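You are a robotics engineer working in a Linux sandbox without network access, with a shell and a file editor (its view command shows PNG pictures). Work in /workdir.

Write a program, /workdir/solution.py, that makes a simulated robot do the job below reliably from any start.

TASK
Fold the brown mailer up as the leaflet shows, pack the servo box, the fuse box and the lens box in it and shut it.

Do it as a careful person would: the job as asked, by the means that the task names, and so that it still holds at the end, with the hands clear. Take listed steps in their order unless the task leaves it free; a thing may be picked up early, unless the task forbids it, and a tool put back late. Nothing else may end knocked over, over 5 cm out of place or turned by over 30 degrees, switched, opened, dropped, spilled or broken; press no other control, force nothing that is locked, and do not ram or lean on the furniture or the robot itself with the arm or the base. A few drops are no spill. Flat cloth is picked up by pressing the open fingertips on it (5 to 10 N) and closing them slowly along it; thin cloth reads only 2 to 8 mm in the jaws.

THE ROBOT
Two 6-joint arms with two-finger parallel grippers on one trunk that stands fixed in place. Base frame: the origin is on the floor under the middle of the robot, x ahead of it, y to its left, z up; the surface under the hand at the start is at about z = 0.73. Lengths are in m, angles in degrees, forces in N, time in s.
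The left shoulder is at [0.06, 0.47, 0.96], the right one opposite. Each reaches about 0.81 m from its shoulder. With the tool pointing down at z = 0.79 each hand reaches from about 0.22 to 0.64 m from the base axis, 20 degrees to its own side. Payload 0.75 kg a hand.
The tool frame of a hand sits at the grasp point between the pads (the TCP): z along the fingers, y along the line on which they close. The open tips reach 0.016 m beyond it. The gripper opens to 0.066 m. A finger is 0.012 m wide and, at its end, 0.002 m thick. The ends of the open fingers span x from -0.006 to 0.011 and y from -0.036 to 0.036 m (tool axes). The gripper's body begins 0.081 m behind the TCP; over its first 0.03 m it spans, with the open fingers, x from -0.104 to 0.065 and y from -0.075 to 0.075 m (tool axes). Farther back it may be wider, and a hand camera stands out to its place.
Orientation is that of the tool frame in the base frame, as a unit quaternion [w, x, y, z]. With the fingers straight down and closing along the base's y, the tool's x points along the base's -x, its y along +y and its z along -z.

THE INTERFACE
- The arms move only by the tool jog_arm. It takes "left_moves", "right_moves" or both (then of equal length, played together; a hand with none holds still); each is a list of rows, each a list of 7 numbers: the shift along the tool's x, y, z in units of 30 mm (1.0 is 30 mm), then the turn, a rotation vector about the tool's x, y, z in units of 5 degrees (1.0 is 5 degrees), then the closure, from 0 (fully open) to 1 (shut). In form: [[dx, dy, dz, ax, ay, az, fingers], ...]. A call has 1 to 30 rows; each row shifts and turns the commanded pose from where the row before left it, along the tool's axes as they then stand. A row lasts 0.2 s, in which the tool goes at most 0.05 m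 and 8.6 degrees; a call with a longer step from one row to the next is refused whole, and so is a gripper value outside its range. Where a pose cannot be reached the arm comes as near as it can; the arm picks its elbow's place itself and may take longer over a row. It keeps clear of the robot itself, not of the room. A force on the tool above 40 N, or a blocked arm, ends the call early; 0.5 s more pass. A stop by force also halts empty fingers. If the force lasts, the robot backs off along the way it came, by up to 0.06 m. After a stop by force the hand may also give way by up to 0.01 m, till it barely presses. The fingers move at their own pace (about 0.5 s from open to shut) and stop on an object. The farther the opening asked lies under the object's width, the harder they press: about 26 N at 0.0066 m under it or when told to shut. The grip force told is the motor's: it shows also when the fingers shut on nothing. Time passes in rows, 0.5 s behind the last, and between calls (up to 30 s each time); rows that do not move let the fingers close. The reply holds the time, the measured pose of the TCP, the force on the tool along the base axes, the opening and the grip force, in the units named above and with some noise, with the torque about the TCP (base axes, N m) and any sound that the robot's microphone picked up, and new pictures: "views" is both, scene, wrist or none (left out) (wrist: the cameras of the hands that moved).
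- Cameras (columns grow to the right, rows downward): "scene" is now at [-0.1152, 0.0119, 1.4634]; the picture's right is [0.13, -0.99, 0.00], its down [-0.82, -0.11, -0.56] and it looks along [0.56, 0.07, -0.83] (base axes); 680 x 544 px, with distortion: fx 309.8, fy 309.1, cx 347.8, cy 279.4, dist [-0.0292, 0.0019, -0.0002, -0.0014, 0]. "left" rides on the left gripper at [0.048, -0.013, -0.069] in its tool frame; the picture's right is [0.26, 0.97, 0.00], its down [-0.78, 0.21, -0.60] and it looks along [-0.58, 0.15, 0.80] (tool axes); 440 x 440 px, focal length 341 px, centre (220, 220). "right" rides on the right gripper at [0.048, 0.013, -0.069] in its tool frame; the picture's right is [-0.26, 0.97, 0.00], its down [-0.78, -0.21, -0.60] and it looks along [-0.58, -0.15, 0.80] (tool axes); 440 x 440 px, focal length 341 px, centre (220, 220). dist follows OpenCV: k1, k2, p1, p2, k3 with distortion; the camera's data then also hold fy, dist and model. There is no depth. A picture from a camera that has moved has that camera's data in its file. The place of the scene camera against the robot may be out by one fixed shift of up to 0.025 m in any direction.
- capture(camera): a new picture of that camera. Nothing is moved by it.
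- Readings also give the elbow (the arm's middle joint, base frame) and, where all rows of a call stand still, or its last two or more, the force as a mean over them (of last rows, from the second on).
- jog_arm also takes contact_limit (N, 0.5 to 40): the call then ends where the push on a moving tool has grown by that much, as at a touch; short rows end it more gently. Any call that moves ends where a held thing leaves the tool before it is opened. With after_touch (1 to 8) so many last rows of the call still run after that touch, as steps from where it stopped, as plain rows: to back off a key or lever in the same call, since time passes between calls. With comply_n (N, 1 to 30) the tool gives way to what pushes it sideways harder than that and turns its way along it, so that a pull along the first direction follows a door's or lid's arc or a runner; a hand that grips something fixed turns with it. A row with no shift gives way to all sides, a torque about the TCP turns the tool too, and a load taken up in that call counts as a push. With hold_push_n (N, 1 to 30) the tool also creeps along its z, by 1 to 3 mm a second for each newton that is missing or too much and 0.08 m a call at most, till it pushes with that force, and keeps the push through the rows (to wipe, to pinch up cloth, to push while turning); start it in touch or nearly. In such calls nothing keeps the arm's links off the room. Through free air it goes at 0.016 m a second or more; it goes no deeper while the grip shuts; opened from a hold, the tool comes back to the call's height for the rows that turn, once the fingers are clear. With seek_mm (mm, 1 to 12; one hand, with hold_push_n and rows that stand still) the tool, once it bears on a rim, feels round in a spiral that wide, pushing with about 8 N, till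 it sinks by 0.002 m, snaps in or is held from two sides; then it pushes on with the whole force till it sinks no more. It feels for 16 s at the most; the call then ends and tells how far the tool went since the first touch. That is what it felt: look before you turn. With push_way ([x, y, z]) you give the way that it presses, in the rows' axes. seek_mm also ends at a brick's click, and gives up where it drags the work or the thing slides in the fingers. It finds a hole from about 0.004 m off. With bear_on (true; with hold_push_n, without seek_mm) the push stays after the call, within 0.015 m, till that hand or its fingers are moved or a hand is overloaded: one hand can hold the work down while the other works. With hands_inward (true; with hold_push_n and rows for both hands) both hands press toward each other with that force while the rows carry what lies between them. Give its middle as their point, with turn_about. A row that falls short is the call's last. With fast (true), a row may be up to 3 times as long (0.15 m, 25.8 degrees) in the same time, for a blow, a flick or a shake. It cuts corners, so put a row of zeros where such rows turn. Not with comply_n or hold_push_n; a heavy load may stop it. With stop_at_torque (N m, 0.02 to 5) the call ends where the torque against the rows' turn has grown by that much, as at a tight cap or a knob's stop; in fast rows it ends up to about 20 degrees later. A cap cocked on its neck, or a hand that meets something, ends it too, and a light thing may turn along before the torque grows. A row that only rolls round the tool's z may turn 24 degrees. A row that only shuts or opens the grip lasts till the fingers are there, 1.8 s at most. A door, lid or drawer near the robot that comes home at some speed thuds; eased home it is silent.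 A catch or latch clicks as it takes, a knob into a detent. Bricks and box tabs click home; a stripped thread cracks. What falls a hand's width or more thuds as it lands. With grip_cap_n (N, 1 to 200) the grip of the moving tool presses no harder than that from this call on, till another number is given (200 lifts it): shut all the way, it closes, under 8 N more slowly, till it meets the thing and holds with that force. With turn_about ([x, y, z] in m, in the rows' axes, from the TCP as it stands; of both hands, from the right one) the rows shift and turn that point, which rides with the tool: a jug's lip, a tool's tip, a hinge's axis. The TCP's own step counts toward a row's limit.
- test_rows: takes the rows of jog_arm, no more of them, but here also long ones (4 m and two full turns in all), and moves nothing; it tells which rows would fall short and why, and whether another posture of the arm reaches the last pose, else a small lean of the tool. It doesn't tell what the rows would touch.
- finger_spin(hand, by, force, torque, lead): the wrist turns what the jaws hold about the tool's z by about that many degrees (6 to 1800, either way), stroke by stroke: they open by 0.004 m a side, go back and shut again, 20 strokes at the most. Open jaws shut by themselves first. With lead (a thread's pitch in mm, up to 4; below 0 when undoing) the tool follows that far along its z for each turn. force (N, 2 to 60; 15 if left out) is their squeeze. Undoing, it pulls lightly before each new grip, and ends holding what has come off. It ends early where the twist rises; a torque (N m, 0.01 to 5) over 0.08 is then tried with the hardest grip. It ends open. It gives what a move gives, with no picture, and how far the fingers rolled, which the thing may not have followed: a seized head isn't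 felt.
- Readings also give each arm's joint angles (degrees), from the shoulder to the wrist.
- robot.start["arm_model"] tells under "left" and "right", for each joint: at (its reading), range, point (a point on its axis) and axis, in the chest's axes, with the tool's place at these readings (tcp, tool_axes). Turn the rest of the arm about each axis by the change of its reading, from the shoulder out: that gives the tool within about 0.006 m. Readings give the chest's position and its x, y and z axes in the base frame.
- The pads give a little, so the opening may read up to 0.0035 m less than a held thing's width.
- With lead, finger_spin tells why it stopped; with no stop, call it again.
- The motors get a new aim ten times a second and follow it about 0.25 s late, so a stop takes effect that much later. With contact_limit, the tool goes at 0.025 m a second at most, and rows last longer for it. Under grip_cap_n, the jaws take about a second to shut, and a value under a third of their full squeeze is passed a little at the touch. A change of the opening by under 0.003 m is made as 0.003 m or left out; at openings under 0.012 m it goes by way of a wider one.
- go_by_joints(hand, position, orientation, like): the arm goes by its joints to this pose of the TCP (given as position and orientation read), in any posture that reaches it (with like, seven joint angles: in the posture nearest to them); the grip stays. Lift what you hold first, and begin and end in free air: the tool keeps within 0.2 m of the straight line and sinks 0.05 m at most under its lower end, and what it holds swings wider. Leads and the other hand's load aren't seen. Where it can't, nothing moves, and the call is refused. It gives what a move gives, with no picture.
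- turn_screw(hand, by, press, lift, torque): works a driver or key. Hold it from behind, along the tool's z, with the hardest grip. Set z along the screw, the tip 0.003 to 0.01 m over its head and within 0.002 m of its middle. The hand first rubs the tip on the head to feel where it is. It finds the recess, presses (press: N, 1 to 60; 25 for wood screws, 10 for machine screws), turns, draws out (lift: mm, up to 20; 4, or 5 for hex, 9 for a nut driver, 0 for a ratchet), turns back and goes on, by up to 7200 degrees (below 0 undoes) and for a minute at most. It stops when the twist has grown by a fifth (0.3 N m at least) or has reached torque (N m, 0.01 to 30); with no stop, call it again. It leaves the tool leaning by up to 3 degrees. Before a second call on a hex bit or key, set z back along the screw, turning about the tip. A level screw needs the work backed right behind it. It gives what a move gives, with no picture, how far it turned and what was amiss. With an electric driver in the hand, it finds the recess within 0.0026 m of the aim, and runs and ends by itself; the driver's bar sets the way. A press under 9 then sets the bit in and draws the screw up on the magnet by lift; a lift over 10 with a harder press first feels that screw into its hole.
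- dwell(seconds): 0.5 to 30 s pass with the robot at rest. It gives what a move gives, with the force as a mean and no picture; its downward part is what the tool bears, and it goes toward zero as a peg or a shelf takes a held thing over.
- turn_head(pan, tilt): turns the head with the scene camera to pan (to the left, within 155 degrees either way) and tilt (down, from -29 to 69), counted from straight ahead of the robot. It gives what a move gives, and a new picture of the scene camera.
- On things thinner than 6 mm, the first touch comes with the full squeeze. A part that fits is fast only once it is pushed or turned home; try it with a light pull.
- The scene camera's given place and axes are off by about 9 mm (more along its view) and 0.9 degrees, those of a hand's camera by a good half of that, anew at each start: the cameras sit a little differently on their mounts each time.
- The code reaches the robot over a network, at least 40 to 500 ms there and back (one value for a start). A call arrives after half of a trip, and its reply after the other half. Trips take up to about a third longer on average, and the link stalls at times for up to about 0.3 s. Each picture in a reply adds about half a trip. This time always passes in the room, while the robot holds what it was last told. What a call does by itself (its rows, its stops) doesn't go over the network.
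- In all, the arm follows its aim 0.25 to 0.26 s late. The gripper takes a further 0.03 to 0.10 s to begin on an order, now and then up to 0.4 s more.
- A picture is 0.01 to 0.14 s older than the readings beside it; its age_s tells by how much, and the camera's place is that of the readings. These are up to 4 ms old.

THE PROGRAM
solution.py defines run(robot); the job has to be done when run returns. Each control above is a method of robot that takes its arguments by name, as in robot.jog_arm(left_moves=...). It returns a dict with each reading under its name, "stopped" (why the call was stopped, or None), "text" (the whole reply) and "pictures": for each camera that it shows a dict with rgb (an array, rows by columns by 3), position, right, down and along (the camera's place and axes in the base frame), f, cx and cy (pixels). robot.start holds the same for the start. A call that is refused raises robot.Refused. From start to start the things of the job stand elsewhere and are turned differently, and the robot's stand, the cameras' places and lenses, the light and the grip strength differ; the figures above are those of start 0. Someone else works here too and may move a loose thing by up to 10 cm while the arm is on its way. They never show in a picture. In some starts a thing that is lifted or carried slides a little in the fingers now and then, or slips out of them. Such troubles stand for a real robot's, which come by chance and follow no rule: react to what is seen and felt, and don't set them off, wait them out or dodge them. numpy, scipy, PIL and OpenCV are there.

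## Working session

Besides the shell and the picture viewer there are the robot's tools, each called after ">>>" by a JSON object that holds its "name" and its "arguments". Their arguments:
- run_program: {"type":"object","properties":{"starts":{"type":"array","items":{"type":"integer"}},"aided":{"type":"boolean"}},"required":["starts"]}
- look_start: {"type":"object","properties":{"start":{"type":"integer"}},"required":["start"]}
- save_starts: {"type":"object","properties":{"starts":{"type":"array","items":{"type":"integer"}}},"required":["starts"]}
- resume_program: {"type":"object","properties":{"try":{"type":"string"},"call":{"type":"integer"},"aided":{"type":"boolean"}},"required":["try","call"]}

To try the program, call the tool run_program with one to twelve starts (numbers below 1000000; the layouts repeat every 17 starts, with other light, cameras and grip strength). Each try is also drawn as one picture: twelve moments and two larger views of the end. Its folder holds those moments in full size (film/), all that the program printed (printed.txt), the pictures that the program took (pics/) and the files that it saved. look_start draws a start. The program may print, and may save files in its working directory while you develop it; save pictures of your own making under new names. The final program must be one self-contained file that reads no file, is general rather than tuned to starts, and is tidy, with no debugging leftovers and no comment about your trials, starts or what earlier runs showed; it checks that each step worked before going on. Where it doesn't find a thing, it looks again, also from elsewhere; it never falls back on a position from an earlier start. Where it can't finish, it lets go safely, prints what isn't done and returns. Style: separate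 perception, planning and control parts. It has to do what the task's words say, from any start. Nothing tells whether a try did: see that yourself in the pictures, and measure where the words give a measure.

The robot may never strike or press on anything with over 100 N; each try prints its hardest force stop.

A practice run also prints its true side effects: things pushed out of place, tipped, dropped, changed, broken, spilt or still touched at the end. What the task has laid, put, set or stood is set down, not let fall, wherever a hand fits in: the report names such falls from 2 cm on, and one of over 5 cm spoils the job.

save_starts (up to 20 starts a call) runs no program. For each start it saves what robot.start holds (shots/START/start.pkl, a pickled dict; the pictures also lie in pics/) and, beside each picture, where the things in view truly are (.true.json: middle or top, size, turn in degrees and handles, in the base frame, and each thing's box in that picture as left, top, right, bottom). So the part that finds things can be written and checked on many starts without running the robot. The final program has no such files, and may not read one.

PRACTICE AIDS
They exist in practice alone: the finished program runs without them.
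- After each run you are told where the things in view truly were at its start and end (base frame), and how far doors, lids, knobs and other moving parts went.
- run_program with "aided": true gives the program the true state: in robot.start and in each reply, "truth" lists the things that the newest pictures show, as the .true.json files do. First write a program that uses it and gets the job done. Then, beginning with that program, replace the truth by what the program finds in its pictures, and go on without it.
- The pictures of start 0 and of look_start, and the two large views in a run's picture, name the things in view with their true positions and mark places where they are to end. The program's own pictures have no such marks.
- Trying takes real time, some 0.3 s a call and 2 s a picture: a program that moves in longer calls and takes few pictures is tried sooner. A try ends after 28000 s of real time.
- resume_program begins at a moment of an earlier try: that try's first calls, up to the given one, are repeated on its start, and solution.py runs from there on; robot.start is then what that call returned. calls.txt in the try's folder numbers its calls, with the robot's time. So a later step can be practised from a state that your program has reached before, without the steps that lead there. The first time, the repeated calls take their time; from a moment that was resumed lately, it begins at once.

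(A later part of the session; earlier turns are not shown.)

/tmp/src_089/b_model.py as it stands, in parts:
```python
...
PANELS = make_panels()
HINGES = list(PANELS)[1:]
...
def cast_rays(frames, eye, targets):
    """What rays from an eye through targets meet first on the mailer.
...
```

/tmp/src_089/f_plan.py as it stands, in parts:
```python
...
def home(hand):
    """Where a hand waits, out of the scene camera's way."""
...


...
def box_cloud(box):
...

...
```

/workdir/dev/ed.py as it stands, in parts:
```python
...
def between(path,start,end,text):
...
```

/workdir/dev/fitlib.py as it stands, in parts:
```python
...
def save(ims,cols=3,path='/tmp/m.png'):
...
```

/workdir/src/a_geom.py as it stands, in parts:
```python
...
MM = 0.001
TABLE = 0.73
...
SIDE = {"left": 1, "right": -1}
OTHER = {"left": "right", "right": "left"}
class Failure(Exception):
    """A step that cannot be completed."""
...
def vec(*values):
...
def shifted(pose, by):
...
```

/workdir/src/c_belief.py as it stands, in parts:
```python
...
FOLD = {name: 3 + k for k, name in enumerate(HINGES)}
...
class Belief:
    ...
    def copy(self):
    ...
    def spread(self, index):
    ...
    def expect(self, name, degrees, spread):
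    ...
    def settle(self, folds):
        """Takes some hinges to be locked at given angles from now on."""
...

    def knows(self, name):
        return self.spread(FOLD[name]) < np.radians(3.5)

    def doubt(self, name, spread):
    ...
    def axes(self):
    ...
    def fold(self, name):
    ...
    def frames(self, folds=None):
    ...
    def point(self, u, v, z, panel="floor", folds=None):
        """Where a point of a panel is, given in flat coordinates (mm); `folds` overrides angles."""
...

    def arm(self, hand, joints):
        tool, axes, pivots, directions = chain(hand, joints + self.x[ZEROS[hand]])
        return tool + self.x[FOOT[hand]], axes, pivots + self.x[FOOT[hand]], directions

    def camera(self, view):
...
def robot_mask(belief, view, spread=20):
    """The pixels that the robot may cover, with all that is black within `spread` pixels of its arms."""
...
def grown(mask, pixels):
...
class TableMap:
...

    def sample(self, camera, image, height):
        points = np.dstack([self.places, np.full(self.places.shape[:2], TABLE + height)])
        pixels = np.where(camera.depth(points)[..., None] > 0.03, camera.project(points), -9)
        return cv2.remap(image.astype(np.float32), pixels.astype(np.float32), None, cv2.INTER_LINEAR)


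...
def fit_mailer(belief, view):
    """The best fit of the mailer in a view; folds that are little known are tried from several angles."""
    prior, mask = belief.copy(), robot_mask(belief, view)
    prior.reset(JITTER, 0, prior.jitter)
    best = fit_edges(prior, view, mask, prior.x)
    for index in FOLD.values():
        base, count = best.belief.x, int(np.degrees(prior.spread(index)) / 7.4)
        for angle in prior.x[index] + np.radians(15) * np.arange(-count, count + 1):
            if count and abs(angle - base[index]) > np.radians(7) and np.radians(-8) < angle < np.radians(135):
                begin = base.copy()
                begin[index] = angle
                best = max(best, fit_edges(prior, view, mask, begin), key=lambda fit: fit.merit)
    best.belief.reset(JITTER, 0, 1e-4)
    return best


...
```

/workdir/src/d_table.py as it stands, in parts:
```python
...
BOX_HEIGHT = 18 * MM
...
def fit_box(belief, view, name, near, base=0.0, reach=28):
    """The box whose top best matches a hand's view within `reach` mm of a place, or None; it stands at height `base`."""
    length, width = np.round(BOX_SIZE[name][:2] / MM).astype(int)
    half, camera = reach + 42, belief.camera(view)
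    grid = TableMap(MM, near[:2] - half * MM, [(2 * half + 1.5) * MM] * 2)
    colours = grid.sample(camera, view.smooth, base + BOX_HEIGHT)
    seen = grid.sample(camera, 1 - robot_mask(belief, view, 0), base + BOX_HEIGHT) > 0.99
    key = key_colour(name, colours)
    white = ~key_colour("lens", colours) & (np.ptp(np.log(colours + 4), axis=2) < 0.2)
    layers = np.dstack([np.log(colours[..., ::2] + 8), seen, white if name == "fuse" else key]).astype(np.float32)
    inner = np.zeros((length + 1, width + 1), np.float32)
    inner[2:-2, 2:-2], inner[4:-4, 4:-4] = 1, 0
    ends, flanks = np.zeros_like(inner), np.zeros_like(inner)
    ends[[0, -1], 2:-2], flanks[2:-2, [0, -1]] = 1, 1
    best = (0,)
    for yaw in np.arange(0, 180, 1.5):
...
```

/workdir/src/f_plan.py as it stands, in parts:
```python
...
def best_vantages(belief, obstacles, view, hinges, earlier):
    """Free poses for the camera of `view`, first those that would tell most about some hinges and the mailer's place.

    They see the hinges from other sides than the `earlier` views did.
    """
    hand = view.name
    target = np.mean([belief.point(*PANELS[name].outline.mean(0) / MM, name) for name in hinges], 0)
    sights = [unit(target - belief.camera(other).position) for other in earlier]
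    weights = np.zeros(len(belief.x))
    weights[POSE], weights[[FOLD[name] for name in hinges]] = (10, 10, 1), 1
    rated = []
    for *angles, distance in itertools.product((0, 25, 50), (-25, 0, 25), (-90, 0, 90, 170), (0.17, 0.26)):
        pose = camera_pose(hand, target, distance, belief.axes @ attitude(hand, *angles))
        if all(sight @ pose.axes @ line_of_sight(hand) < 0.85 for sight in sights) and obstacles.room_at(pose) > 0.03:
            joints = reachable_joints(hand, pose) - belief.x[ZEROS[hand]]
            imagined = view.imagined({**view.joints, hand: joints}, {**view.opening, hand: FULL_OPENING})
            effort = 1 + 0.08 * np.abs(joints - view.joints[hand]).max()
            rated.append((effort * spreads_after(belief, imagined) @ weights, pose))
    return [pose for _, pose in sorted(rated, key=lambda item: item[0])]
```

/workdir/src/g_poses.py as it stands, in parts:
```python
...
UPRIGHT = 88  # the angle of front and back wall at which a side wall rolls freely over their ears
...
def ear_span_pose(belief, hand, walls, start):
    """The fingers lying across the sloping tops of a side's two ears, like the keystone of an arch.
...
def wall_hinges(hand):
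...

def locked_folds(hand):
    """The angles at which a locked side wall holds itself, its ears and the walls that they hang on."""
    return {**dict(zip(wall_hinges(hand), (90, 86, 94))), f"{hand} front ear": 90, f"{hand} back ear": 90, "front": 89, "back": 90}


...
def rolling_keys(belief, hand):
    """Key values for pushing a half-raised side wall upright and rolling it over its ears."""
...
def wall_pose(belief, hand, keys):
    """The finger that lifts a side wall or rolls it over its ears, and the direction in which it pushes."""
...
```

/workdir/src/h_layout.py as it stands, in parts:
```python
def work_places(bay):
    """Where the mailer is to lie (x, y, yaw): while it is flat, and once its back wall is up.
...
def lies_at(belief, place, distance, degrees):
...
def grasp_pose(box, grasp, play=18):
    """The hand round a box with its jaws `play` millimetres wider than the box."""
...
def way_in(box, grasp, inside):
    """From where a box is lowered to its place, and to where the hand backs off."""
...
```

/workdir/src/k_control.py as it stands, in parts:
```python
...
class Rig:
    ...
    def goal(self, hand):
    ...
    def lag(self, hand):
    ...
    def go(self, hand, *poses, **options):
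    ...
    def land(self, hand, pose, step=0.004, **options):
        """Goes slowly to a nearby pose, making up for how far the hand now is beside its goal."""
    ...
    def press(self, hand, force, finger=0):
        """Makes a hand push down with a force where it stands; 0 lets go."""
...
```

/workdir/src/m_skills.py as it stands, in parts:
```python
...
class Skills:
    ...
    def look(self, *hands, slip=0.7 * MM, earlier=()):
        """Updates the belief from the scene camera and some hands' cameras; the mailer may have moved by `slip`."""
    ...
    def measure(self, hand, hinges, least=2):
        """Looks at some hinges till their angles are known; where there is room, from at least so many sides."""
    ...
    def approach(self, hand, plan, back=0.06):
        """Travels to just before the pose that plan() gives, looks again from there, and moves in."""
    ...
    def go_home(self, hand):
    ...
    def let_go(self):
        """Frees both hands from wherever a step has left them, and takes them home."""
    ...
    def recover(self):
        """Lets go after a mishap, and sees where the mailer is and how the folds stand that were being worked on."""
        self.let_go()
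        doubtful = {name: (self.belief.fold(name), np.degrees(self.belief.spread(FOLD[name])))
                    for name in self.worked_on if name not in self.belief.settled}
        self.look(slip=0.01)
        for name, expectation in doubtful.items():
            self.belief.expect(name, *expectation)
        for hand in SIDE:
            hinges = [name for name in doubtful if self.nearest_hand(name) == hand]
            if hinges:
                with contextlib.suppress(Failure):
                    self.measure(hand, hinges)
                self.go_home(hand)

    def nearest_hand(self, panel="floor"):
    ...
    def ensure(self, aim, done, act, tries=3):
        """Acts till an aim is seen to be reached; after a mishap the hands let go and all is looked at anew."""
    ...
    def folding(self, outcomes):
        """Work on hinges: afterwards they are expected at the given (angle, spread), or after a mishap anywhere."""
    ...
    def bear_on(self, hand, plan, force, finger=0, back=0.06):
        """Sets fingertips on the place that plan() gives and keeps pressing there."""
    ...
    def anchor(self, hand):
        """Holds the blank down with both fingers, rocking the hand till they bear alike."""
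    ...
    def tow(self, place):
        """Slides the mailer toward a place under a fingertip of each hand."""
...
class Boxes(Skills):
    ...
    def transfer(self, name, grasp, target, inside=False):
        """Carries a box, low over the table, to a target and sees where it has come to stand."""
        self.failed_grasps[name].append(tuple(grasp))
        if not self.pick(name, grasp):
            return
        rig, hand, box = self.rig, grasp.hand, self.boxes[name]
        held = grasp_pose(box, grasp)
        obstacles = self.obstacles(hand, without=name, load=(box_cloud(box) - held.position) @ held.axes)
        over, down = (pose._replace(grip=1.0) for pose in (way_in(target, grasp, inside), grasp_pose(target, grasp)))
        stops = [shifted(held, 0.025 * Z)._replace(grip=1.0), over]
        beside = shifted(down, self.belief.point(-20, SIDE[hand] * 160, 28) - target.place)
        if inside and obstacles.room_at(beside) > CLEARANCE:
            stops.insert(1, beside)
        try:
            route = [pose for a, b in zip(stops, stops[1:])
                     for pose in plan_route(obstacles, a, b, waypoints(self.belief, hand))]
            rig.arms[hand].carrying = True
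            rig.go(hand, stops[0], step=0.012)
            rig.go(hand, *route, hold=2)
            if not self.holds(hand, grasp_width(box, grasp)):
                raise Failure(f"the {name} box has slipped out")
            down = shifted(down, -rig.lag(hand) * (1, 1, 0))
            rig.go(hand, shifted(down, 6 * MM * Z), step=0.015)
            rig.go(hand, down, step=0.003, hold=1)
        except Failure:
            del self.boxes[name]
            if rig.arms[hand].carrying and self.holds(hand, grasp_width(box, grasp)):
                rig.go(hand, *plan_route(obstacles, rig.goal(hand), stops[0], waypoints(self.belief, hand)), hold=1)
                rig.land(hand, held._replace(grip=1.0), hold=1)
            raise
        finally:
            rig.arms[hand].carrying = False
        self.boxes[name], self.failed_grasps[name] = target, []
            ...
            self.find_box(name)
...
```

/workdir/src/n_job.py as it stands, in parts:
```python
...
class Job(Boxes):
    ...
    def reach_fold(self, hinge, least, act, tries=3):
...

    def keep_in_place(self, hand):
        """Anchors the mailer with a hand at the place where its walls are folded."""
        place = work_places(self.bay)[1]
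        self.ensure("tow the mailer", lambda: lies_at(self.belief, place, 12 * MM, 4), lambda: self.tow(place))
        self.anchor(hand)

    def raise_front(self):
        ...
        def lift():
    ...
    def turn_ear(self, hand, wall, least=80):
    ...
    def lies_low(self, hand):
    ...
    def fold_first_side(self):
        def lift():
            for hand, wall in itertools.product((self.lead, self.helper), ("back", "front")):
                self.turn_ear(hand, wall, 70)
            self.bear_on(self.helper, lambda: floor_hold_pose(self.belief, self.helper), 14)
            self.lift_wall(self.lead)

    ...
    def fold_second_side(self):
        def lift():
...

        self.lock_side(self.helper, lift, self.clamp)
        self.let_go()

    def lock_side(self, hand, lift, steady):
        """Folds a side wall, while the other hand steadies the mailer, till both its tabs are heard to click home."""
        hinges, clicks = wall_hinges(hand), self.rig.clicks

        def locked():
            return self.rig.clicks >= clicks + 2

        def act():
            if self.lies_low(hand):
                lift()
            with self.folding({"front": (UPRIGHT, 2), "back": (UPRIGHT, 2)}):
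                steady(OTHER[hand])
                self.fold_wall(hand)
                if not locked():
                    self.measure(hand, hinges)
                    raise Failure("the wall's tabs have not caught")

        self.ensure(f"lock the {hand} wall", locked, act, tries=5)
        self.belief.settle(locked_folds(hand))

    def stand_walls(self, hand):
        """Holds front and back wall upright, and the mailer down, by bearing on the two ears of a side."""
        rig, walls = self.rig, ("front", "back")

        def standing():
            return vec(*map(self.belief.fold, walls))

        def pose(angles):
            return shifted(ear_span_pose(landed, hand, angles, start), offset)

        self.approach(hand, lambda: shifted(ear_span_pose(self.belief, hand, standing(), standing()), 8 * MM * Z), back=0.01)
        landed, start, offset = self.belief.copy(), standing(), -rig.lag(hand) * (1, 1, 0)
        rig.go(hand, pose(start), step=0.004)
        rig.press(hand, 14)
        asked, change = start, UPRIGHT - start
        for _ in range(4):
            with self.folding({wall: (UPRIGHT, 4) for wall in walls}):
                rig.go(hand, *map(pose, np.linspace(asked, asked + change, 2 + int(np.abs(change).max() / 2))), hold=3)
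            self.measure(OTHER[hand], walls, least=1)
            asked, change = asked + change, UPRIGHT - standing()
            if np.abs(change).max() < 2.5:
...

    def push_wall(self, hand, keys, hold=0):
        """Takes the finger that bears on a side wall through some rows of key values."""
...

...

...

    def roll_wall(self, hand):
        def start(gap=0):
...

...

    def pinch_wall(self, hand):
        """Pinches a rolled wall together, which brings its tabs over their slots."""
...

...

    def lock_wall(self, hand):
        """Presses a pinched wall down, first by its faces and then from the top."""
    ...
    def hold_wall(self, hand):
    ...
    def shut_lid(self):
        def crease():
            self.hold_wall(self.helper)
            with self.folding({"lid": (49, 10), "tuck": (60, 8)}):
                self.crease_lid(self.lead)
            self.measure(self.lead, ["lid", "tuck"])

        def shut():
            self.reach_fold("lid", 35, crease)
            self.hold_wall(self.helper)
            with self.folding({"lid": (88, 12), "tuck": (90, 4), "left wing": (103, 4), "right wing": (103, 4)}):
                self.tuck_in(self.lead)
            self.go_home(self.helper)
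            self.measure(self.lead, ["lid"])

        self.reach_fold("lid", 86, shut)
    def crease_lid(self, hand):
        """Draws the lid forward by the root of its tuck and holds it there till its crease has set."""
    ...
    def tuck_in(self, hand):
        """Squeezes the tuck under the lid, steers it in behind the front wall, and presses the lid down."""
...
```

```bash
cd /workdir; export OMP_NUM_THREADS=1; dev/E <<'X'
sub('m_skills.py','''        doubtful = {name: (self.belief.fold(name), np.degrees(self.belief.spread(FOLD[name])))
                    for name in self.worked_on if name not in self.belief.settled}
        self.look(slip=0.01)
        for name, expectation in doubtful.items():
            self.belief.expect(name, *expectation)
        for hand in SIDE:
            hinges = [name for name in doubtful if self.nearest_hand(name) == hand]
            if hinges:
                with contextlib.suppress(Failure):
                    self.measure(hand, hinges)
                self.go_home(hand)
''','''        before = self.belief.copy()
        doubtful = [name for name in HINGES if before.leeway(name) > 5]
        self.look(slip=0.01)
        for name in doubtful:
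            self.belief.expect(name, before.fold(name), before.leeway(name))
        for hand in SIDE:
            hinges = [name for name in doubtful if self.nearest_hand(name) == hand]
            if hinges:
                with contextlib.suppress(Failure):
                    self.measure(hand, hinges)
                self.go_home(hand)
''',
'''        held = grasp_pose(box, grasp)
        obstacles = self.obstacles(hand, without=name, load=(box_cloud(box) - held.position) @ held.axes)
        over, down = (pose._replace(grip=1.0) for pose in (way_in(target, grasp, inside), grasp_pose(target, grasp)))
        stops = [shifted(held, 0.025 * Z)._replace(grip=1.0), over]
''','''        offset = (rig.pose(hand).position - grasp_pose(box, grasp).position) @ rig.goal(hand).axes * (1, 0, 1)
        held, over, down = (shifted(pose, pose.axes @ offset)._replace(grip=1.0)
                            for pose in (grasp_pose(box, grasp), way_in(target, grasp, inside), grasp_pose(target, grasp)))
        obstacles = self.obstacles(hand, without=name, load=(box_cloud(box) - held.position) @ held.axes)
        stops = [shifted(held, 0.025 * Z), over]
''',
'''            down = shifted(down, -rig.lag(hand) * (1, 1, 0))
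            rig.go(hand, shifted(down, 6 * MM * Z), step=0.015)
            rig.go(hand, down, step=0.003, hold=1)
''','''            rig.go(hand, shifted(down, -0.028 * down.axes[:, 2]), step=0.015, hold=1)
            rig.land(hand, shifted(down, 6 * MM * Z), step=0.008, hold=1)
            rig.land(hand, down, step=0.003, hold=1)
            if rig.lag(hand)[2] > 5 * MM:
                raise Failure(f"the {name} box does not go down into its place")
''','''rig.land(hand, held._replace(grip=1.0), hold=1)''','''rig.land(hand, held, hold=1)''')
sub('c_belief.py','''    def knows(self, name):
        return self.spread(FOLD[name]) < np.radians(3.5)
''','''    def leeway(self, name):
        return np.degrees(self.spread(FOLD[name]))

    def knows(self, name):
        return self.leeway(name) < 3.5
''','''    def arm(self, hand, joints):''','''    def middle(self, panel):
        return self.point(*PANELS[panel].outline.mean(0) / MM, panel)

    def arm(self, hand, joints):''',
'''    for index in FOLD.values():
        base, count = best.belief.x, int(np.degrees(prior.spread(index)) / 7.4)''','''    for name, index in FOLD.items():
        base, count = best.belief.x, int(prior.leeway(name) / 7.4)''')
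sub('f_plan.py','''np.mean([belief.point(*PANELS[name].outline.mean(0) / MM, name) for name in hinges], 0)''','''np.mean([belief.middle(name) for name in hinges], 0)''')
sub('d_table.py','''    seen = grid.sample(camera, 1 - robot_mask(belief, view, 0), base + BOX_HEIGHT) > 0.99
''','''    ranges = cast_rays(belief.frames(), camera.position, grid.points(base + BOX_HEIGHT).reshape(-1, 3))[0]
    hidden = grown((ranges < 1).reshape(colours.shape[:2]).astype(np.uint8), 2)
    seen = grid.sample(camera, 1 - robot_mask(belief, view, 0), base + BOX_HEIGHT) > 0.99 + hidden
''')
sub('c_belief.py','''    def sample(self, camera, image, height):
        points = np.dstack([self.places, np.full(self.places.shape[:2], TABLE + height)])
''','''    def points(self, height):
        return np.dstack([self.places, np.full(self.places.shape[:2], TABLE + height)])

    def sample(self, camera, image, height):
        points = self.points(height)
''')
between('n_job.py','    def lock_side(self','    def push_wall(','''    def lock_side(self, hand, lift, steady):
        """Folds a side wall, while the other hand steadies the mailer, till both its tabs are heard to click home."""
        clicks = self.rig.clicks

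        def locked():
            return self.rig.clicks >= clicks + 2

        def act():
            if self.lies_low(hand):
                lift()
            with self.folding({"front": (UPRIGHT, 2), "back": (UPRIGHT, 2)}):
                steady(OTHER[hand])
                self.fold_wall(hand)
                if not locked():
                    raise Failure("the wall's tabs have not caught")

        self.ensure(f"lock the {hand} wall", locked, act, tries=5)
        self.belief.settle(locked_folds(hand))
        self.let_go()

    def stand_walls(self, hand):
        """Holds front and back wall upright, and the mailer down, by bearing on the two ears of a side."""
        rig, walls = self.rig, ("front", "back")
        ears = {ear: (self.belief.fold(ear) - 3, 4) for ear in side_ears(hand)}

        def standing():
            return vec(*map(self.belief.fold, walls))

        def pose(angles):
            return shifted(ear_span_pose(landed, hand, angles, start), offset)

        self.approach(hand, lambda: shifted(ear_span_pose(self.belief, hand, standing(), standing()), 8 * MM * Z), back=0.01)
        landed, start, offset = self.belief.copy(), standing(), -rig.lag(hand) * (1, 1, 0)
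        rig.go(hand, pose(start), step=0.004)
        rig.press(hand, 14)
        asked, change = start, UPRIGHT + vec(3, -1) - start
        for tolerance in (2.5, 2.5, 3, 4):
            with self.folding({**ears, "front": (UPRIGHT, 5), "back": (UPRIGHT, 5)}):
                rig.go(hand, *map(pose, np.linspace(asked, asked + change, 2 + int(np.abs(change).max() / 2))), hold=3)
            self.measure(OTHER[hand], walls, least=1)
            asked, change = asked + change, UPRIGHT - standing()
            if np.abs(change).max() < tolerance:
                return
            if np.abs(change).max() > 15:
                break
        raise Failure("the front and back walls do not stand upright")

    def fold_wall(self, hand):
        """Rolls a half-raised side wall over the ears and presses its tabs home; else it springs back."""
        def start(gap=0):
            pose, normal = wall_pose(self.belief, hand, rolling_keys(self.belief, hand)[0])
            return shifted(pose, -gap * normal)

        self.approach(hand, lambda: start(8 * MM), back=0.04)
        sprung_back = dict(zip(wall_hinges(hand), ((48, 10), (35, 25), (35, 15))))
        with self.folding({**sprung_back, **{ear: (90, 4) for ear in side_ears(hand)}}):
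            self.rig.land(hand, start())
            self.push_wall(hand, rolling_keys(self.belief, hand), hold=1)
            self.pinch_wall(hand)
            self.lock_wall(hand)

''')
between('n_job.py','    def roll_wall(self','    def pinch_wall(','')
sub('n_job.py','''        self.lock_side(self.helper, lift, self.clamp)
        self.let_go()
''','''        self.lock_side(self.helper, lift, self.clamp)
''','''        def crease():
            self.hold_wall(self.helper)
            with self.folding({"lid": (49, 10), "tuck": (60, 8)}):
                self.crease_lid(self.lead)
            self.measure(self.lead, ["lid", "tuck"])

        def shut():
            self.reach_fold("lid", 35, crease)
            self.hold_wall(self.helper)
            with self.folding({"lid": (88, 12), "tuck": (90, 4), "left wing": (103, 4), "right wing": (103, 4)}):
                self.tuck_in(self.lead)
            self.go_home(self.helper)
            self.measure(self.lead, ["lid"])
''','''        hand = self.nearest_hand()

        def crease():
            self.hold_wall(OTHER[hand])
            with self.folding({"lid": (49, 10), "tuck": (60, 8)}):
                self.crease_lid(hand)
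            self.measure(hand, ["lid", "tuck"])

        def shut():
            self.reach_fold("lid", 35, crease)
            self.hold_wall(OTHER[hand])
            with self.folding({"lid": (88, 12), "tuck": (90, 4), "left wing": (103, 4), "right wing": (103, 4)}):
                self.tuck_in(hand)
            self.go_home(OTHER[hand])
            self.measure(hand, ["lid"])
''','''    def keep_in_place(self, hand):
        """Anchors the mailer with a hand at the place where its walls are folded."""
        place = work_places(self.bay)[1]
        self.ensure("tow the mailer", lambda: lies_at(self.belief, place, 12 * MM, 4), lambda: self.tow(place))
        self.anchor(hand)
''','''    def put_in_place(self):
        """Brings the mailer to the place where its walls are folded."""
        place = work_places(self.bay)[1]
        self.ensure("tow the mailer", lambda: lies_at(self.belief, place, 12 * MM, 4), lambda: self.tow(place))

    def keep_in_place(self, hand):
        self.put_in_place()
        self.anchor(hand)
''','''                self.turn_ear(hand, wall, 70)
            self.bear_on(''','''                self.turn_ear(hand, wall, 70)
            self.put_in_place()
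            self.bear_on(''')
sub('g_poses.py','''def locked_folds(hand):''','''def side_ears(hand):
    return [f"{hand} front ear", f"{hand} back ear"]


def locked_folds(hand):''','''    return {**dict(zip(wall_hinges(hand), (90, 86, 94))), f"{hand} front ear": 90, f"{hand} back ear": 90, "front": 89, "back": 90}''',
'''    return dict(zip(wall_hinges(hand) + side_ears(hand) + ["front", "back"], (90, 86, 94, 90, 90, 89, 90)))''')
X
grep -n "def fold_first_side" -B3 -A22 src/n_job.py | head -40; python3 dev/sights.py 090_start4 2>&1 | tail -12 | cut -c1-150
```

```text
220-    def lies_low(self, hand):
221-        return self.belief.fold(hand + " outer") < 28
222-
223:    def fold_first_side(self):
224-        def lift():
225-            for hand, wall in itertools.product((self.lead, self.helper), ("back", "front")):
226-                self.turn_ear(hand, wall, 70)
227-            self.put_in_place()
228-            self.bear_on(self.helper, lambda: floor_hold_pose(self.belief, self.helper), 14)
229-            self.lift_wall(self.lead)
230-
231-        self.lock_side(self.lead, lift, self.stand_walls)
232-
233-    def fold_second_side(self):
234-        def lift():
235-            self.clamp(self.lead)
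236-            for wall in ("back", "front"):
237-                self.turn_ear(self.helper, wall, 70)
238-            self.clamp(self.lead)
239-            self.lift_wall(self.helper)
240-
241-        self.lock_side(self.helper, lift, self.clamp)
242-
243-    def lock_side(self, hand, lift, steady):
244-        """Folds a side wall, while the other hand steadies the mailer, till both its tabs are heard to click home."""
245-        clicks = self.rig.clicks
/090_start4 591 pack/transfer lens was False now [ 5.  0. -1.]
/090_start4 594 ack/transfer/inspect lens was False now [17. -1. -1.]
/090_start4 597 ack/transfer/inspect lens was False now [ 5. -1. -1.]
/090_start4 601 fer/find_box/inspect lens was False now None
/090_start4 604 fer/find_box/inspect lens was False now [ 5.  0. -1.]
/090_start4 608 fer/find_box/inspect lens was False now None
/090_start4 611 fer/find_box/inspect lens was False now [ 4. -1. -1.]
/090_start4 616 fer/find_box/inspect lens was False now [16. -0. -1.]
20 [3.996 0.767 0.895]
```

```bash
cd /workdir; export OMP_NUM_THREADS=1; dev/E <<'X'
sub('n_job.py','''        """Brings the mailer to the place where its walls are folded."""
        place = work_places(self.bay)[1]
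        self.ensure("tow the mailer", lambda: lies_at(self.belief, place, 12 * MM, 4), lambda: self.tow(place))
''','''        """Brings the mailer to the place where its walls are folded, or at least near it."""
        place = work_places(self.bay)[1]
        try:
            self.ensure("tow the mailer", lambda: lies_at(self.belief, place, 12 * MM, 4), lambda: self.tow(place))
        except Failure:
            if not lies_at(self.belief, place, 30 * MM, 10):
                raise
''')
X
cat dev/sights.py | head -20; ls runs/090_start4/pics | grep -E '^0?(594|591)'; python3 -c "
from PIL import Image
import glob
fs=[sorted(glob.glob('runs/090_start4/pics/*%d_*.png'%n))[0] for n in (591,594)]
im=Image.new('RGB',(880,440))
for i,f in enumerate(fs): im.paste(Image.open(f),(440*i,0))
im.save('/tmp/m.png')"
```

```text
import sys,re; sys.path.insert(0,'/workdir/dev')
from fitlib import *
bad=0;tot=0;err=[]
for r in sys.argv[1:]:
  for d in sorted(glob.glob('/workdir/runs/'+r+'*')):
    C=captures(d.split('/')[-1])
    for l in open(d+'/log.txt'):
        m=re.match(r'#(\d+) SIGHT (\S*) (left|right) (\w+) (True|False) (\S*) true (\S+)',l)
        if not m: continue
        n,name,ok=int(m[1]),m[4],m[5]=='True'; t=vec(*map(float,m[7].split(',')))
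        e=C[n]; b=belief_of(e); v=view_of(e); base=CARD if t[2]>741 else 0
        box=fit_box(b,v,name,t[:3]*MM+vec(0.004,0.002,0),base); tot+=1
        if box: err.append([*(box.place[:2]/MM-t[:2]),wrap(box.yaw-t[3],180)])
        if bool(box)!=ok or not box or np.abs(err[-1]).max()>12: print(d[-11:],n,m[2][-20:],name,'was',ok,'now',box and np.round(err[-1]))
print(tot,np.std(err,0))Traceback (most recent call last):
  File "<string>", line 4, in <module>
    fs=[sorted(glob.glob('runs/090_start4/pics/*%d_*.png'%n))[0] for n in (591,594)]
        ~~~~~~~~~~~~~~~~~~~~~~~~~~~~~~~~~~~~~~~~~~~~~~~~~~~~~^^^
IndexError: list index out of range
```

View /tmp/m.png

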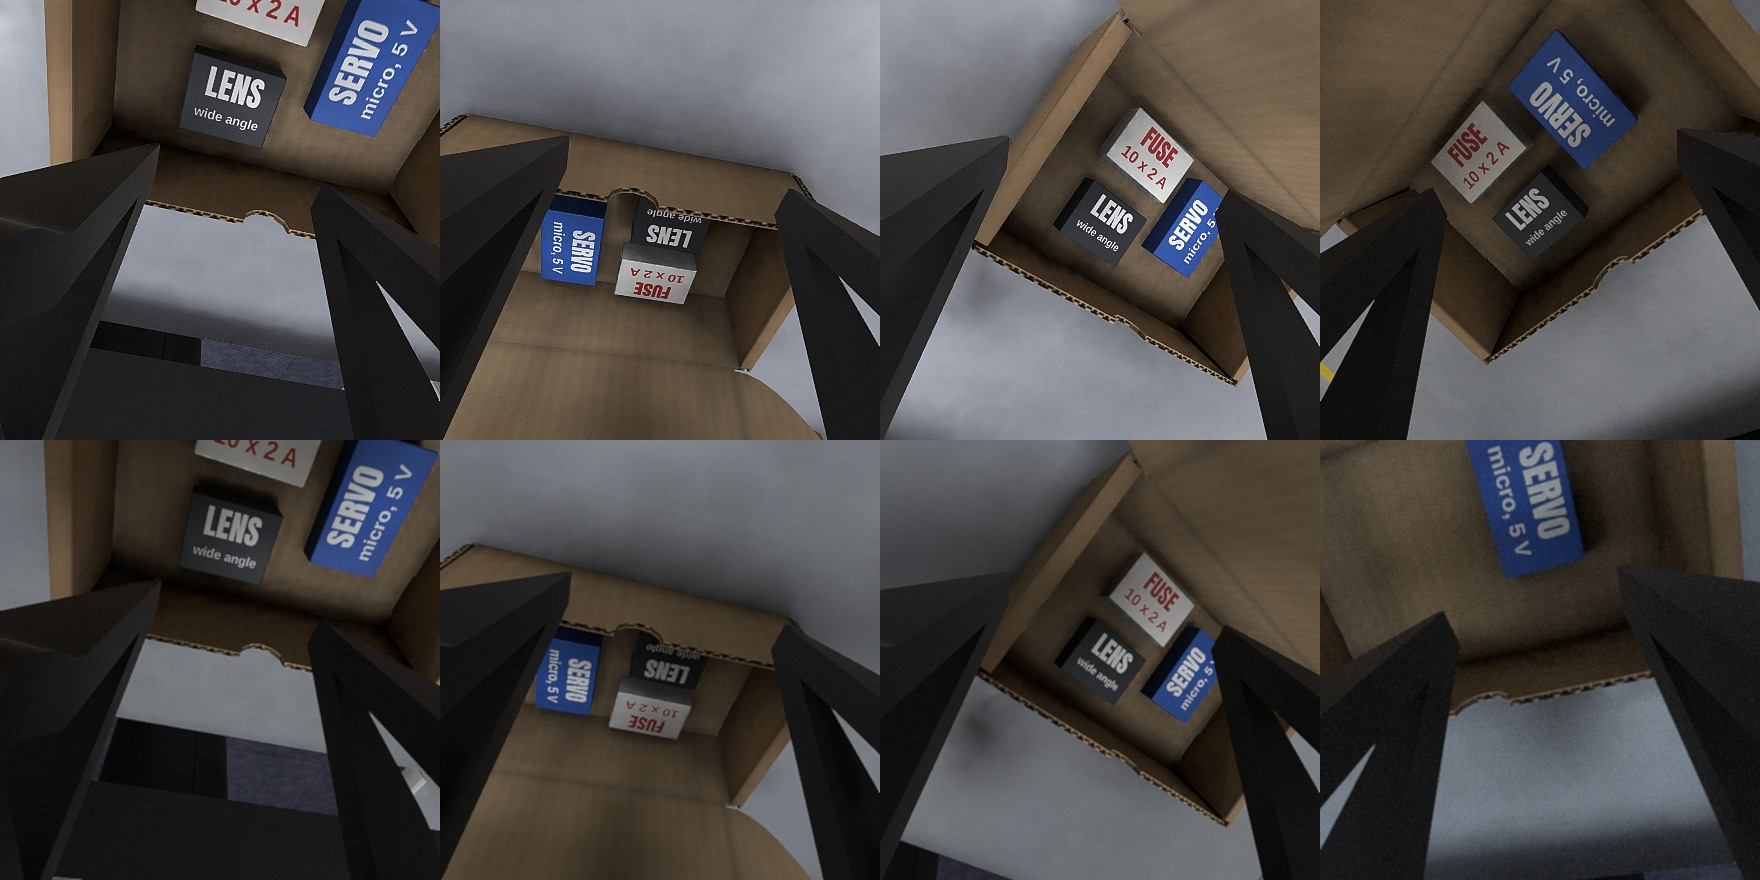

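```bash
cd /workdir; export OMP_NUM_THREADS=1; dev/E <<'X'
sub('d_table.py','''    seen = grid.sample(camera, 1 - robot_mask(belief, view, 0), base + BOX_HEIGHT) > 0.99 + hidden
''','''    if hidden[np.linalg.norm(grid.places - near[:2], axis=2) < 25 * MM].mean() > 0.08:
        return None
    seen = grid.sample(camera, 1 - robot_mask(belief, view, 0), base + BOX_HEIGHT) > 0.99 + hidden
''')
X
python3 dev/sights.py 090 2>&1 | grep -v find_box | tail -32 | cut -c1-150; (python3 dev/dry.py -q 99 1 2 10 12 2>&1 | cut -c1-130 | grep -v 'pack ' | head -30) & (python3 dev/dry.py -q 99 13 16 3 5 2>&1 | cut -c1-130 | grep -v 'pack ' | head -30); wait
```

```text
/090_start1 592 pack/transfer servo was False now None
/090_start1 608 pack/transfer fuse was True now None
090_start11 652 pack/transfer lens was False now [-1. -3.  1.]
090_start11 655 ack/transfer/inspect lens was True now None
090_start12 639 pack/transfer lens was False now [ 4. -3.  0.]
090_start12 642 ack/transfer/inspect lens was True now None
090_start13 592 pack/transfer lens was False now [3. 1. 1.]
090_start13 595 ack/transfer/inspect lens was False now None
090_start13 598 ack/transfer/inspect lens was False now [3. 2. 1.]
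090_start15 599 pack/transfer lens was False now [9. 5. 0.]
090_start15 602 ack/transfer/inspect lens was False now None
090_start15 605 ack/transfer/inspect lens was False now [9. 5. 0.]
/090_start4 591 pack/transfer lens was False now [ 5.  0. -1.]
/090_start4 594 ack/transfer/inspect lens was False now None
/090_start4 597 ack/transfer/inspect lens was False now [ 5. -1. -1.]
/090_start6 611 pack/transfer lens was False now [6. 5. 0.]
/090_start6 614 ack/transfer/inspect lens was False now None
/090_start9 680 pack/transfer lens was False now [2. 0. 0.]
/090_start9 683 ack/transfer/inspect lens was True now None
159 [3.511 2.987 0.8  ]
start 1 [-0.328  0.302  0.605] right
   PARK servo ('right', 0, 0) [ 0.427 -0.268] -> [ 0.488 -0.296] 0
   PARK lens ('left', 2, 26) [0.242 0.288] -> [0.25  0.267] 135
  calls 535 sim 1245s cpu 30s
start 2 [-0.328  0.302  0.605] right
   PARK lens ('left', 0, 18) [0.269 0.169] -> [0.275 0.254] 0
   PARK servo ('right', 0, -12) [ 0.349 -0.276] -> [ 0.325 -0.284] 90
   PARK fuse ('left', 0, 0) [0.408 0.239] -> [0.4   0.267] 0
  calls 557 sim 1300s cpu 37s
start 10 [-0.328  0.302  0.605] right
   PARK servo ('right', 0, 0) [ 0.341 -0.228] -> [ 0.313 -0.296] 0
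  calls 531 sim 1242s cpu 28s
start 12 [-0.328  0.302  0.605] right
   PARK servo ('right', 0, 0) [ 0.477 -0.236] -> [ 0.525 -0.233] 90
   PARK lens ('left', 0, -24) [0.391 0.171] -> [0.475 0.179] 0
  calls 548 sim 1290s cpu 36s
start 13 [-0.328  0.302  0.605] right
   PARK servo ('right', 0, 0) [ 0.302 -0.264] -> [ 0.3   -0.296] 0
   PARK fuse ('left', 3, 10) [0.25  0.341] -> [0.275 0.279] 0
  calls 542 sim 1267s cpu 39s
start 16 [-0.328  0.302  0.605] right
   PARK servo ('right', 0, 0) [ 0.429 -0.212] -> [ 0.525 -0.208] 90
   PARK lens ('left', 0, 0) [0.426 0.232] -> [0.425 0.267] 0
   PARK fuse ('left', 0, 26) [0.345 0.297] -> [0.35  0.267] 45
  calls 560 sim 1326s cpu 43s
start 3 [-0.278  0.352  0.605] left
   PARK lens ('left', 0, 0) [0.476 0.29 ] -> [0.475 0.292] 0
   PARK servo ('right', 0, 10) [ 0.373 -0.202] -> [ 0.313 -0.234] 0
  calls 536 sim 1252s cpu 30s
start 5 [-0.278  0.352  0.655] left
   PARK servo ('right', 0, 10) [ 0.375 -0.202] -> [ 0.313 -0.234] 0
  calls 524 sim 1228s cpu 29s
```

```bash
cd /workdir; export OMP_NUM_THREADS=1; rm -rf /tmp/src_091; cp -r src /tmp/src_091; python3 dev/mk.py 99 RETRIES=8
```

```text
(no output)
```

>>> {"name": "run_program", "arguments": {"starts": [0,1,2,3,5,7,8,10,12,13,14,16], "aided": true}}

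```text
start 0: the program ran to its end; ended at 2202 s after 844 calls; force stops 0; side effects: none; picture: runs/091_start0/film.png
truly, at the start (base frame, m): brown mailer middle [0.343, 0.106, 0.731], turned -91.0 degrees; servo box middle [0.516, -0.097, 0.739], turned -16.0 degrees; brown mailer inside top [0.347, 0.106, 0.733], turned -91.0 degrees; fuse box middle [0.496, 0.279, 0.739], turned 172.0 degrees; lens box middle [0.447, 0.362, 0.739], turned -115.0 degrees; brown mailer left inner wall middle [0.345, 0.294, 0.731], turned to 0.0 degrees (shut 90.0, open 0.0); brown mailer left wall top middle [0.345, 0.262, 0.731], turned to 0.0 degrees (shut 90.0, open 0.0); brown mailer left outer wall middle [0.344, 0.229, 0.731], turned to -0.0 degrees (shut 90.0, open 0.0); brown mailer left back ear middle [0.429, 0.22, 0.731], turned to 0.0 degrees (shut 90.0, open 0.0); brown mailer left front ear middle [0.26, 0.222, 0.731], turned to -0.0 degrees (shut 90.0, open 0.0); brown mailer left lid wing middle [0.515, 0.207, 0.731], turned to 0.0 degrees (shut 90.0, open 0.0); measuring glass middle [0.405, 0.48, 0.763], turned -70.0 degrees; brown mailer back wall middle [0.429, 0.105, 0.731], turned to -0.0 degrees (shut 90.0, open 0.0); brown mailer right front ear middle [0.256, -0.008, 0.731], turned to -0.0 degrees (shut 90.0, open 0.0); brown mailer right outer wall middle [0.341, -0.017, 0.731], turned to -0.0 degrees (shut 90.0, open 0.0); brown mailer right wall top middle [0.34, -0.05, 0.731], turned to 0.0 degrees (shut 90.0, open 0.0)
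truly, at the end (base frame, m): measuring glass middle [0.405, 0.48, 0.763], turned -70.0 degrees; hopper cover middle [0.3, 0.545, 0.742], turned -90.0 degrees; glass cradle middle [0.51, 0.485, 0.742], turned -90.0 degrees; clamp knob middle [0.28, 0.665, 0.741], turned -90.0 degrees; swing arm middle [0.359, 0.662, 0.741], turned -96.0 degrees; brown mailer left wall top middle [0.385, 0.1, 0.791], turned to 82.9 degrees (shut 90.0, open 0.0); brown mailer left outer wall middle [0.385, 0.103, 0.761], turned to 89.6 degrees (shut 90.0, open 0.0); brown mailer right wall top middle [0.388, -0.08, 0.79], turned to 95.0 degrees (shut 90.0, open 0.0); brown mailer left inner wall middle [0.385, 0.096, 0.762], turned to 96.3 degrees (shut 90.0, open 0.0); brown mailer left lid wing middle [0.386, 0.087, 0.767], turned to 102.8 degrees (shut 90.0, open 0.0); brown mailer right outer wall middle [0.388, -0.084, 0.761], turned to 89.6 degrees (shut 90.0, open 0.0); brown mailer right inner wall middle [0.388, -0.077, 0.761], turned to 85.1 degrees (shut 90.0, open 0.0); stand base middle [0.49, 0.655, 0.741], turned -90.0 degrees; brown mailer lid middle [0.387, 0.01, 0.788], turned to 91.5 degrees (shut 90.0, open 0.0); brown mailer front wall middle [0.33, 0.009, 0.761], turned to 89.5 degrees (shut 90.0, open 0.0); brown mailer tuck flap middle [0.333, 0.009, 0.76], turned to 88.0 degrees (shut 90.0, open 0.0)
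truly, parts that move: brown mailer left inner wall turns from 90 (shut) to 0 (open) degrees: 0 at the start, 0 to 107.9 on the way, 96.3 at the end; brown mailer left wall top turns from 90 (shut) to 0 (open) degrees: 0 at the start, -1.3 to 91.9 on the way, 82.9 at the end; brown mailer left outer wall turns from 90 (shut) to 0 (open) degrees: -0 at the start, -0.2 to 90.5 on the way, 89.6 at the end; brown mailer left back ear turns from 90 (shut) to 0 (open) degrees: 0 at the start, -1.2 to 144.7 on the way, 89.5 at the end; brown mailer left front ear turns from 90 (shut) to 0 (open) degrees: -0 at the start, -1.3 to 159.4 on the way, 89.5 at the end; brown mailer left lid wing turns from 90 (shut) to 0 (open) degrees: 0 at the start, -23.3 to 172 on the way, 102.8 at the end; brown mailer back wall turns from 90 (shut) to 0 (open) degrees: -0 at the start, -0.1 to 137.1 on the way, 90.9 at the end; brown mailer right front ear turns from 90 (shut) to 0 (open) degrees: -0 at the start, -1.3 to 165.9 on the way, 89.5 at the end
DONE

start 1: the program ran to its end; ended at 1799 s after 803 calls; force stops 0; side effects: none; picture: runs/091_start1/film.png
truly, at the start (base frame, m): brown mailer middle [0.271, 0.008, 0.731], turned -80.0 degrees; servo box middle [0.427, -0.268, 0.739], turned 32.0 degrees; brown mailer inside top [0.275, 0.009, 0.733], turned -80.0 degrees; fuse box middle [0.395, 0.26, 0.739], turned 176.0 degrees; lens box middle [0.242, 0.288, 0.739], turned 130.0 degrees; brown mailer right back ear middle [0.373, -0.091, 0.731], turned to 0.0 degrees (shut 90.0, open 0.0); brown mailer right outer wall middle [0.291, -0.113, 0.731], turned to -0.0 degrees (shut 90.0, open 0.0); brown mailer right wall top middle [0.297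, -0.146, 0.731], turned to 0.0 degrees (shut 90.0, open 0.0); brown mailer right inner wall middle [0.302, -0.178, 0.731], turned to 0.0 degrees (shut 90.0, open 0.0); brown mailer back wall middle [0.356, 0.022, 0.731], turned to -0.0 degrees (shut 90.0, open 0.0); brown mailer right lid wing middle [0.457, -0.066, 0.731], turned to 0.0 degrees (shut 90.0, open 0.0); brown mailer right front ear middle [0.206, -0.119, 0.731], turned to -0.0 degrees (shut 90.0, open 0.0); measuring glass middle [0.355, 0.38, 0.763], turned -70.0 degrees; brown mailer lid middle [0.439, 0.036, 0.731], turned to -0.0 degrees (shut 90.0, open 0.0); glass cradle middle [0.46, 0.385, 0.742], turned -90.0 degrees; brown mailer left lid wing middle [0.423, 0.139, 0.731], turned to 0.0 degrees (shut 90.0, open 0.0)
truly, at the end (base frame, m): brown mailer middle [0.384, -0.011, 0.732], turned -93.0 degrees; servo box middle [0.391, -0.046, 0.742], turned -3.0 degrees; brown mailer inside top [0.388, -0.011, 0.733], turned -93.0 degrees; fuse box middle [0.411, 0.014, 0.742], turned 86.0 degrees; lens box middle [0.367, 0.016, 0.742], turned 87.0 degrees; measuring glass middle [0.355, 0.38, 0.763], turned -70.0 degrees; hopper cover middle [0.25, 0.445, 0.742], turned -90.0 degrees; clamp knob middle [0.23, 0.565, 0.741], turned -90.0 degrees; swing arm middle [0.309, 0.562, 0.741], turned -96.0 degrees; glass cradle middle [0.46, 0.385, 0.742], turned -90.0 degrees; stand base middle [0.44, 0.555, 0.741], turned -90.0 degrees; brown mailer right wall top middle [0.379, -0.101, 0.791], turned to 82.3 degrees (shut 90.0, open 0.0); brown mailer right outer wall middle [0.379, -0.104, 0.761], turned to 89.6 degrees (shut 90.0, open 0.0); brown mailer right inner wall middle [0.38, -0.097,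 0.762], turned to 96.9 degrees (shut 90.0, open 0.0); stopper rod middle [0.358, 0.74, 0.806], turned -90.0 degrees; brown mailer right lid wing middle [0.381, -0.088, 0.767], turned to 102.8 degrees (shut 90.0, open 0.0)
truly, parts that move: brown mailer right back ear turns from 90 (shut) to 0 (open) degrees: 0 at the start, -1.2 to 143.5 on the way, 89.5 at the end; brown mailer right outer wall turns from 90 (shut) to 0 (open) degrees: -0 at the start, -0.2 to 90.5 on the way, 89.6 at the end; brown mailer right wall top turns from 90 (shut) to 0 (open) degrees: 0 at the start, -1.1 to 98.2 on the way, 82.3 at the end; brown mailer right inner wall turns from 90 (shut) to 0 (open) degrees: 0 at the start, 0 to 108.1 on the way, 96.9 at the end; brown mailer back wall turns from 90 (shut) to 0 (open) degrees: -0 at the start, -0.1 to 136.9 on the way, 90.9 at the end; brown mailer right lid wing turns from 90 (shut) to 0 (open) degrees: 0 at the start, -22.3 to 172 on the way, 102.8 at the end; brown mailer right front ear turns from 90 (shut) to 0 (open) degrees: -0 at the start, -2 to 160.3 on the way, 89.5 at the end; brown mailer lid turns from 90 (shut) to 0 (open) degrees: -0 at the start, -2.5 to 91.5 on the way, 91.5 at the end
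DONE

start 2: the program ran to its end; ended at 2234 s after 896 calls; force stops 0; side effects: none; picture: runs/091_start2/film.png
truly, at the start (base frame, m): brown mailer middle [0.318, -0.034, 0.731], turned -114.0 degrees; servo box middle [0.349, -0.276, 0.739], turned 32.0 degrees; brown mailer inside top [0.322, -0.036, 0.733], turned -114.0 degrees; fuse box middle [0.408, 0.239, 0.739], turned 119.0 degrees; lens box middle [0.269, 0.169, 0.739], turned 66.0 degrees; brown mailer left front ear middle [0.288, 0.105, 0.731], turned to -0.0 degrees (shut 90.0, open 0.0); brown mailer left wall top middle [0.382, 0.108, 0.731], turned to 0.0 degrees (shut 90.0, open 0.0); brown mailer left inner wall middle [0.395, 0.138, 0.731], turned to 0.0 degrees (shut 90.0, open 0.0); brown mailer left outer wall middle [0.368, 0.078, 0.731], turned to -0.0 degrees (shut 90.0, open 0.0); brown mailer right back ear middle [0.349, -0.174, 0.731], turned to 0.0 degrees (shut 90.0, open 0.0); brown mailer right outer wall middle [0.269, -0.147, 0.731], turned to -0.0 degrees (shut 90.0, open 0.0); brown mailer back wall middle [0.397, -0.069, 0.731], turned to -0.0 degrees (shut 90.0, open 0.0); brown mailer right wall top middle [0.255, -0.177, 0.731], turned to 0.0 degrees (shut 90.0, open 0.0); brown mailer left back ear middle [0.442, 0.036, 0.731], turned to 0.0 degrees (shut 90.0, open 0.0); brown mailer front wall middle [0.24, 0.0, 0.731], turned to 0.0 degrees (shut 90.0, open 0.0); brown mailer right inner wall middle [0.242, -0.206, 0.731], turned to 0.0 degrees (shut 90.0, open 0.0)
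truly, at the end (base frame, m): brown mailer middle [0.376, 0.0, 0.731], turned -95.0 degrees; servo box middle [0.321, -0.279, 0.739], turned 91.0 degrees; brown mailer inside top [0.38, 0.0, 0.733], turned -95.0 degrees; fuse box middle [0.392, 0.265, 0.739], turned -1.0 degrees; lens box middle [0.274, 0.255, 0.739], turned -1.0 degrees; measuring glass middle [0.355, 0.38, 0.763], turned -70.0 degrees; hopper cover middle [0.25, 0.445, 0.742], turned -90.0 degrees; clamp knob middle [0.23, 0.565, 0.741], turned -90.0 degrees; swing arm middle [0.309, 0.562, 0.741], turned -96.0 degrees; glass cradle middle [0.46, 0.385, 0.742], turned -90.0 degrees; stand base middle [0.44, 0.555, 0.741], turned -90.0 degrees; brown mailer left inner wall middle [0.392, 0.185, 0.745], turned to 25.3 degrees (shut 90.0, open 0.0); brown mailer right wall top middle [0.365, -0.129, 0.781], turned to 34.1 degrees (shut 90.0, open 0.0); brown mailer left wall top middle [0.39, 0.156, 0.732], turned to 0.4 degrees (shut 90.0, open 0.0); brown mailer right inner wall middle [0.368, -0.101, 0.791], turned to 80.6 degrees (shut 90.0, open 0.0); brown mailer right lid wing middle [0.444, -0.11, 0.844], turned to 0.7 degrees (shut 90.0, open 0.0)
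truly, parts that move: brown mailer left front ear turns from 90 (shut) to 0 (open) degrees: -0 at the start, -1 to 160.5 on the way, 96 at the end; brown mailer left wall top turns from 90 (shut) to 0 (open) degrees: 0 at the start, -1.8 to 2.4 on the way, 0.4 at the end; brown mailer left inner wall turns from 90 (shut) to 0 (open) degrees: 0 at the start, 0 to 57.2 on the way, 25.3 at the end; brown mailer left outer wall turns from 90 (shut) to 0 (open) degrees: -0 at the start, -2.2 to 2.5 on the way, 0.4 at the end; brown mailer right back ear turns from 90 (shut) to 0 (open) degrees: 0 at the start, -1.2 to 146.1 on the way, 86.9 at the end; brown mailer right outer wall turns from 90 (shut) to 0 (open) degrees: -0 at the start, -0.2 to 90.6 on the way, 51.7 at the end; brown mailer back wall turns from 90 (shut) to 0 (open) degrees: -0 at the start, -0.1 to 136.8 on the way, 79.6 at the end; brown mailer right wall top turns from 90 (shut) to 0 (open) degrees: 0 at the start, -1.4 to 60.4 on the way, 34.1 at the end
STOPPED in fold and lock one side wall: could not lock the right wall

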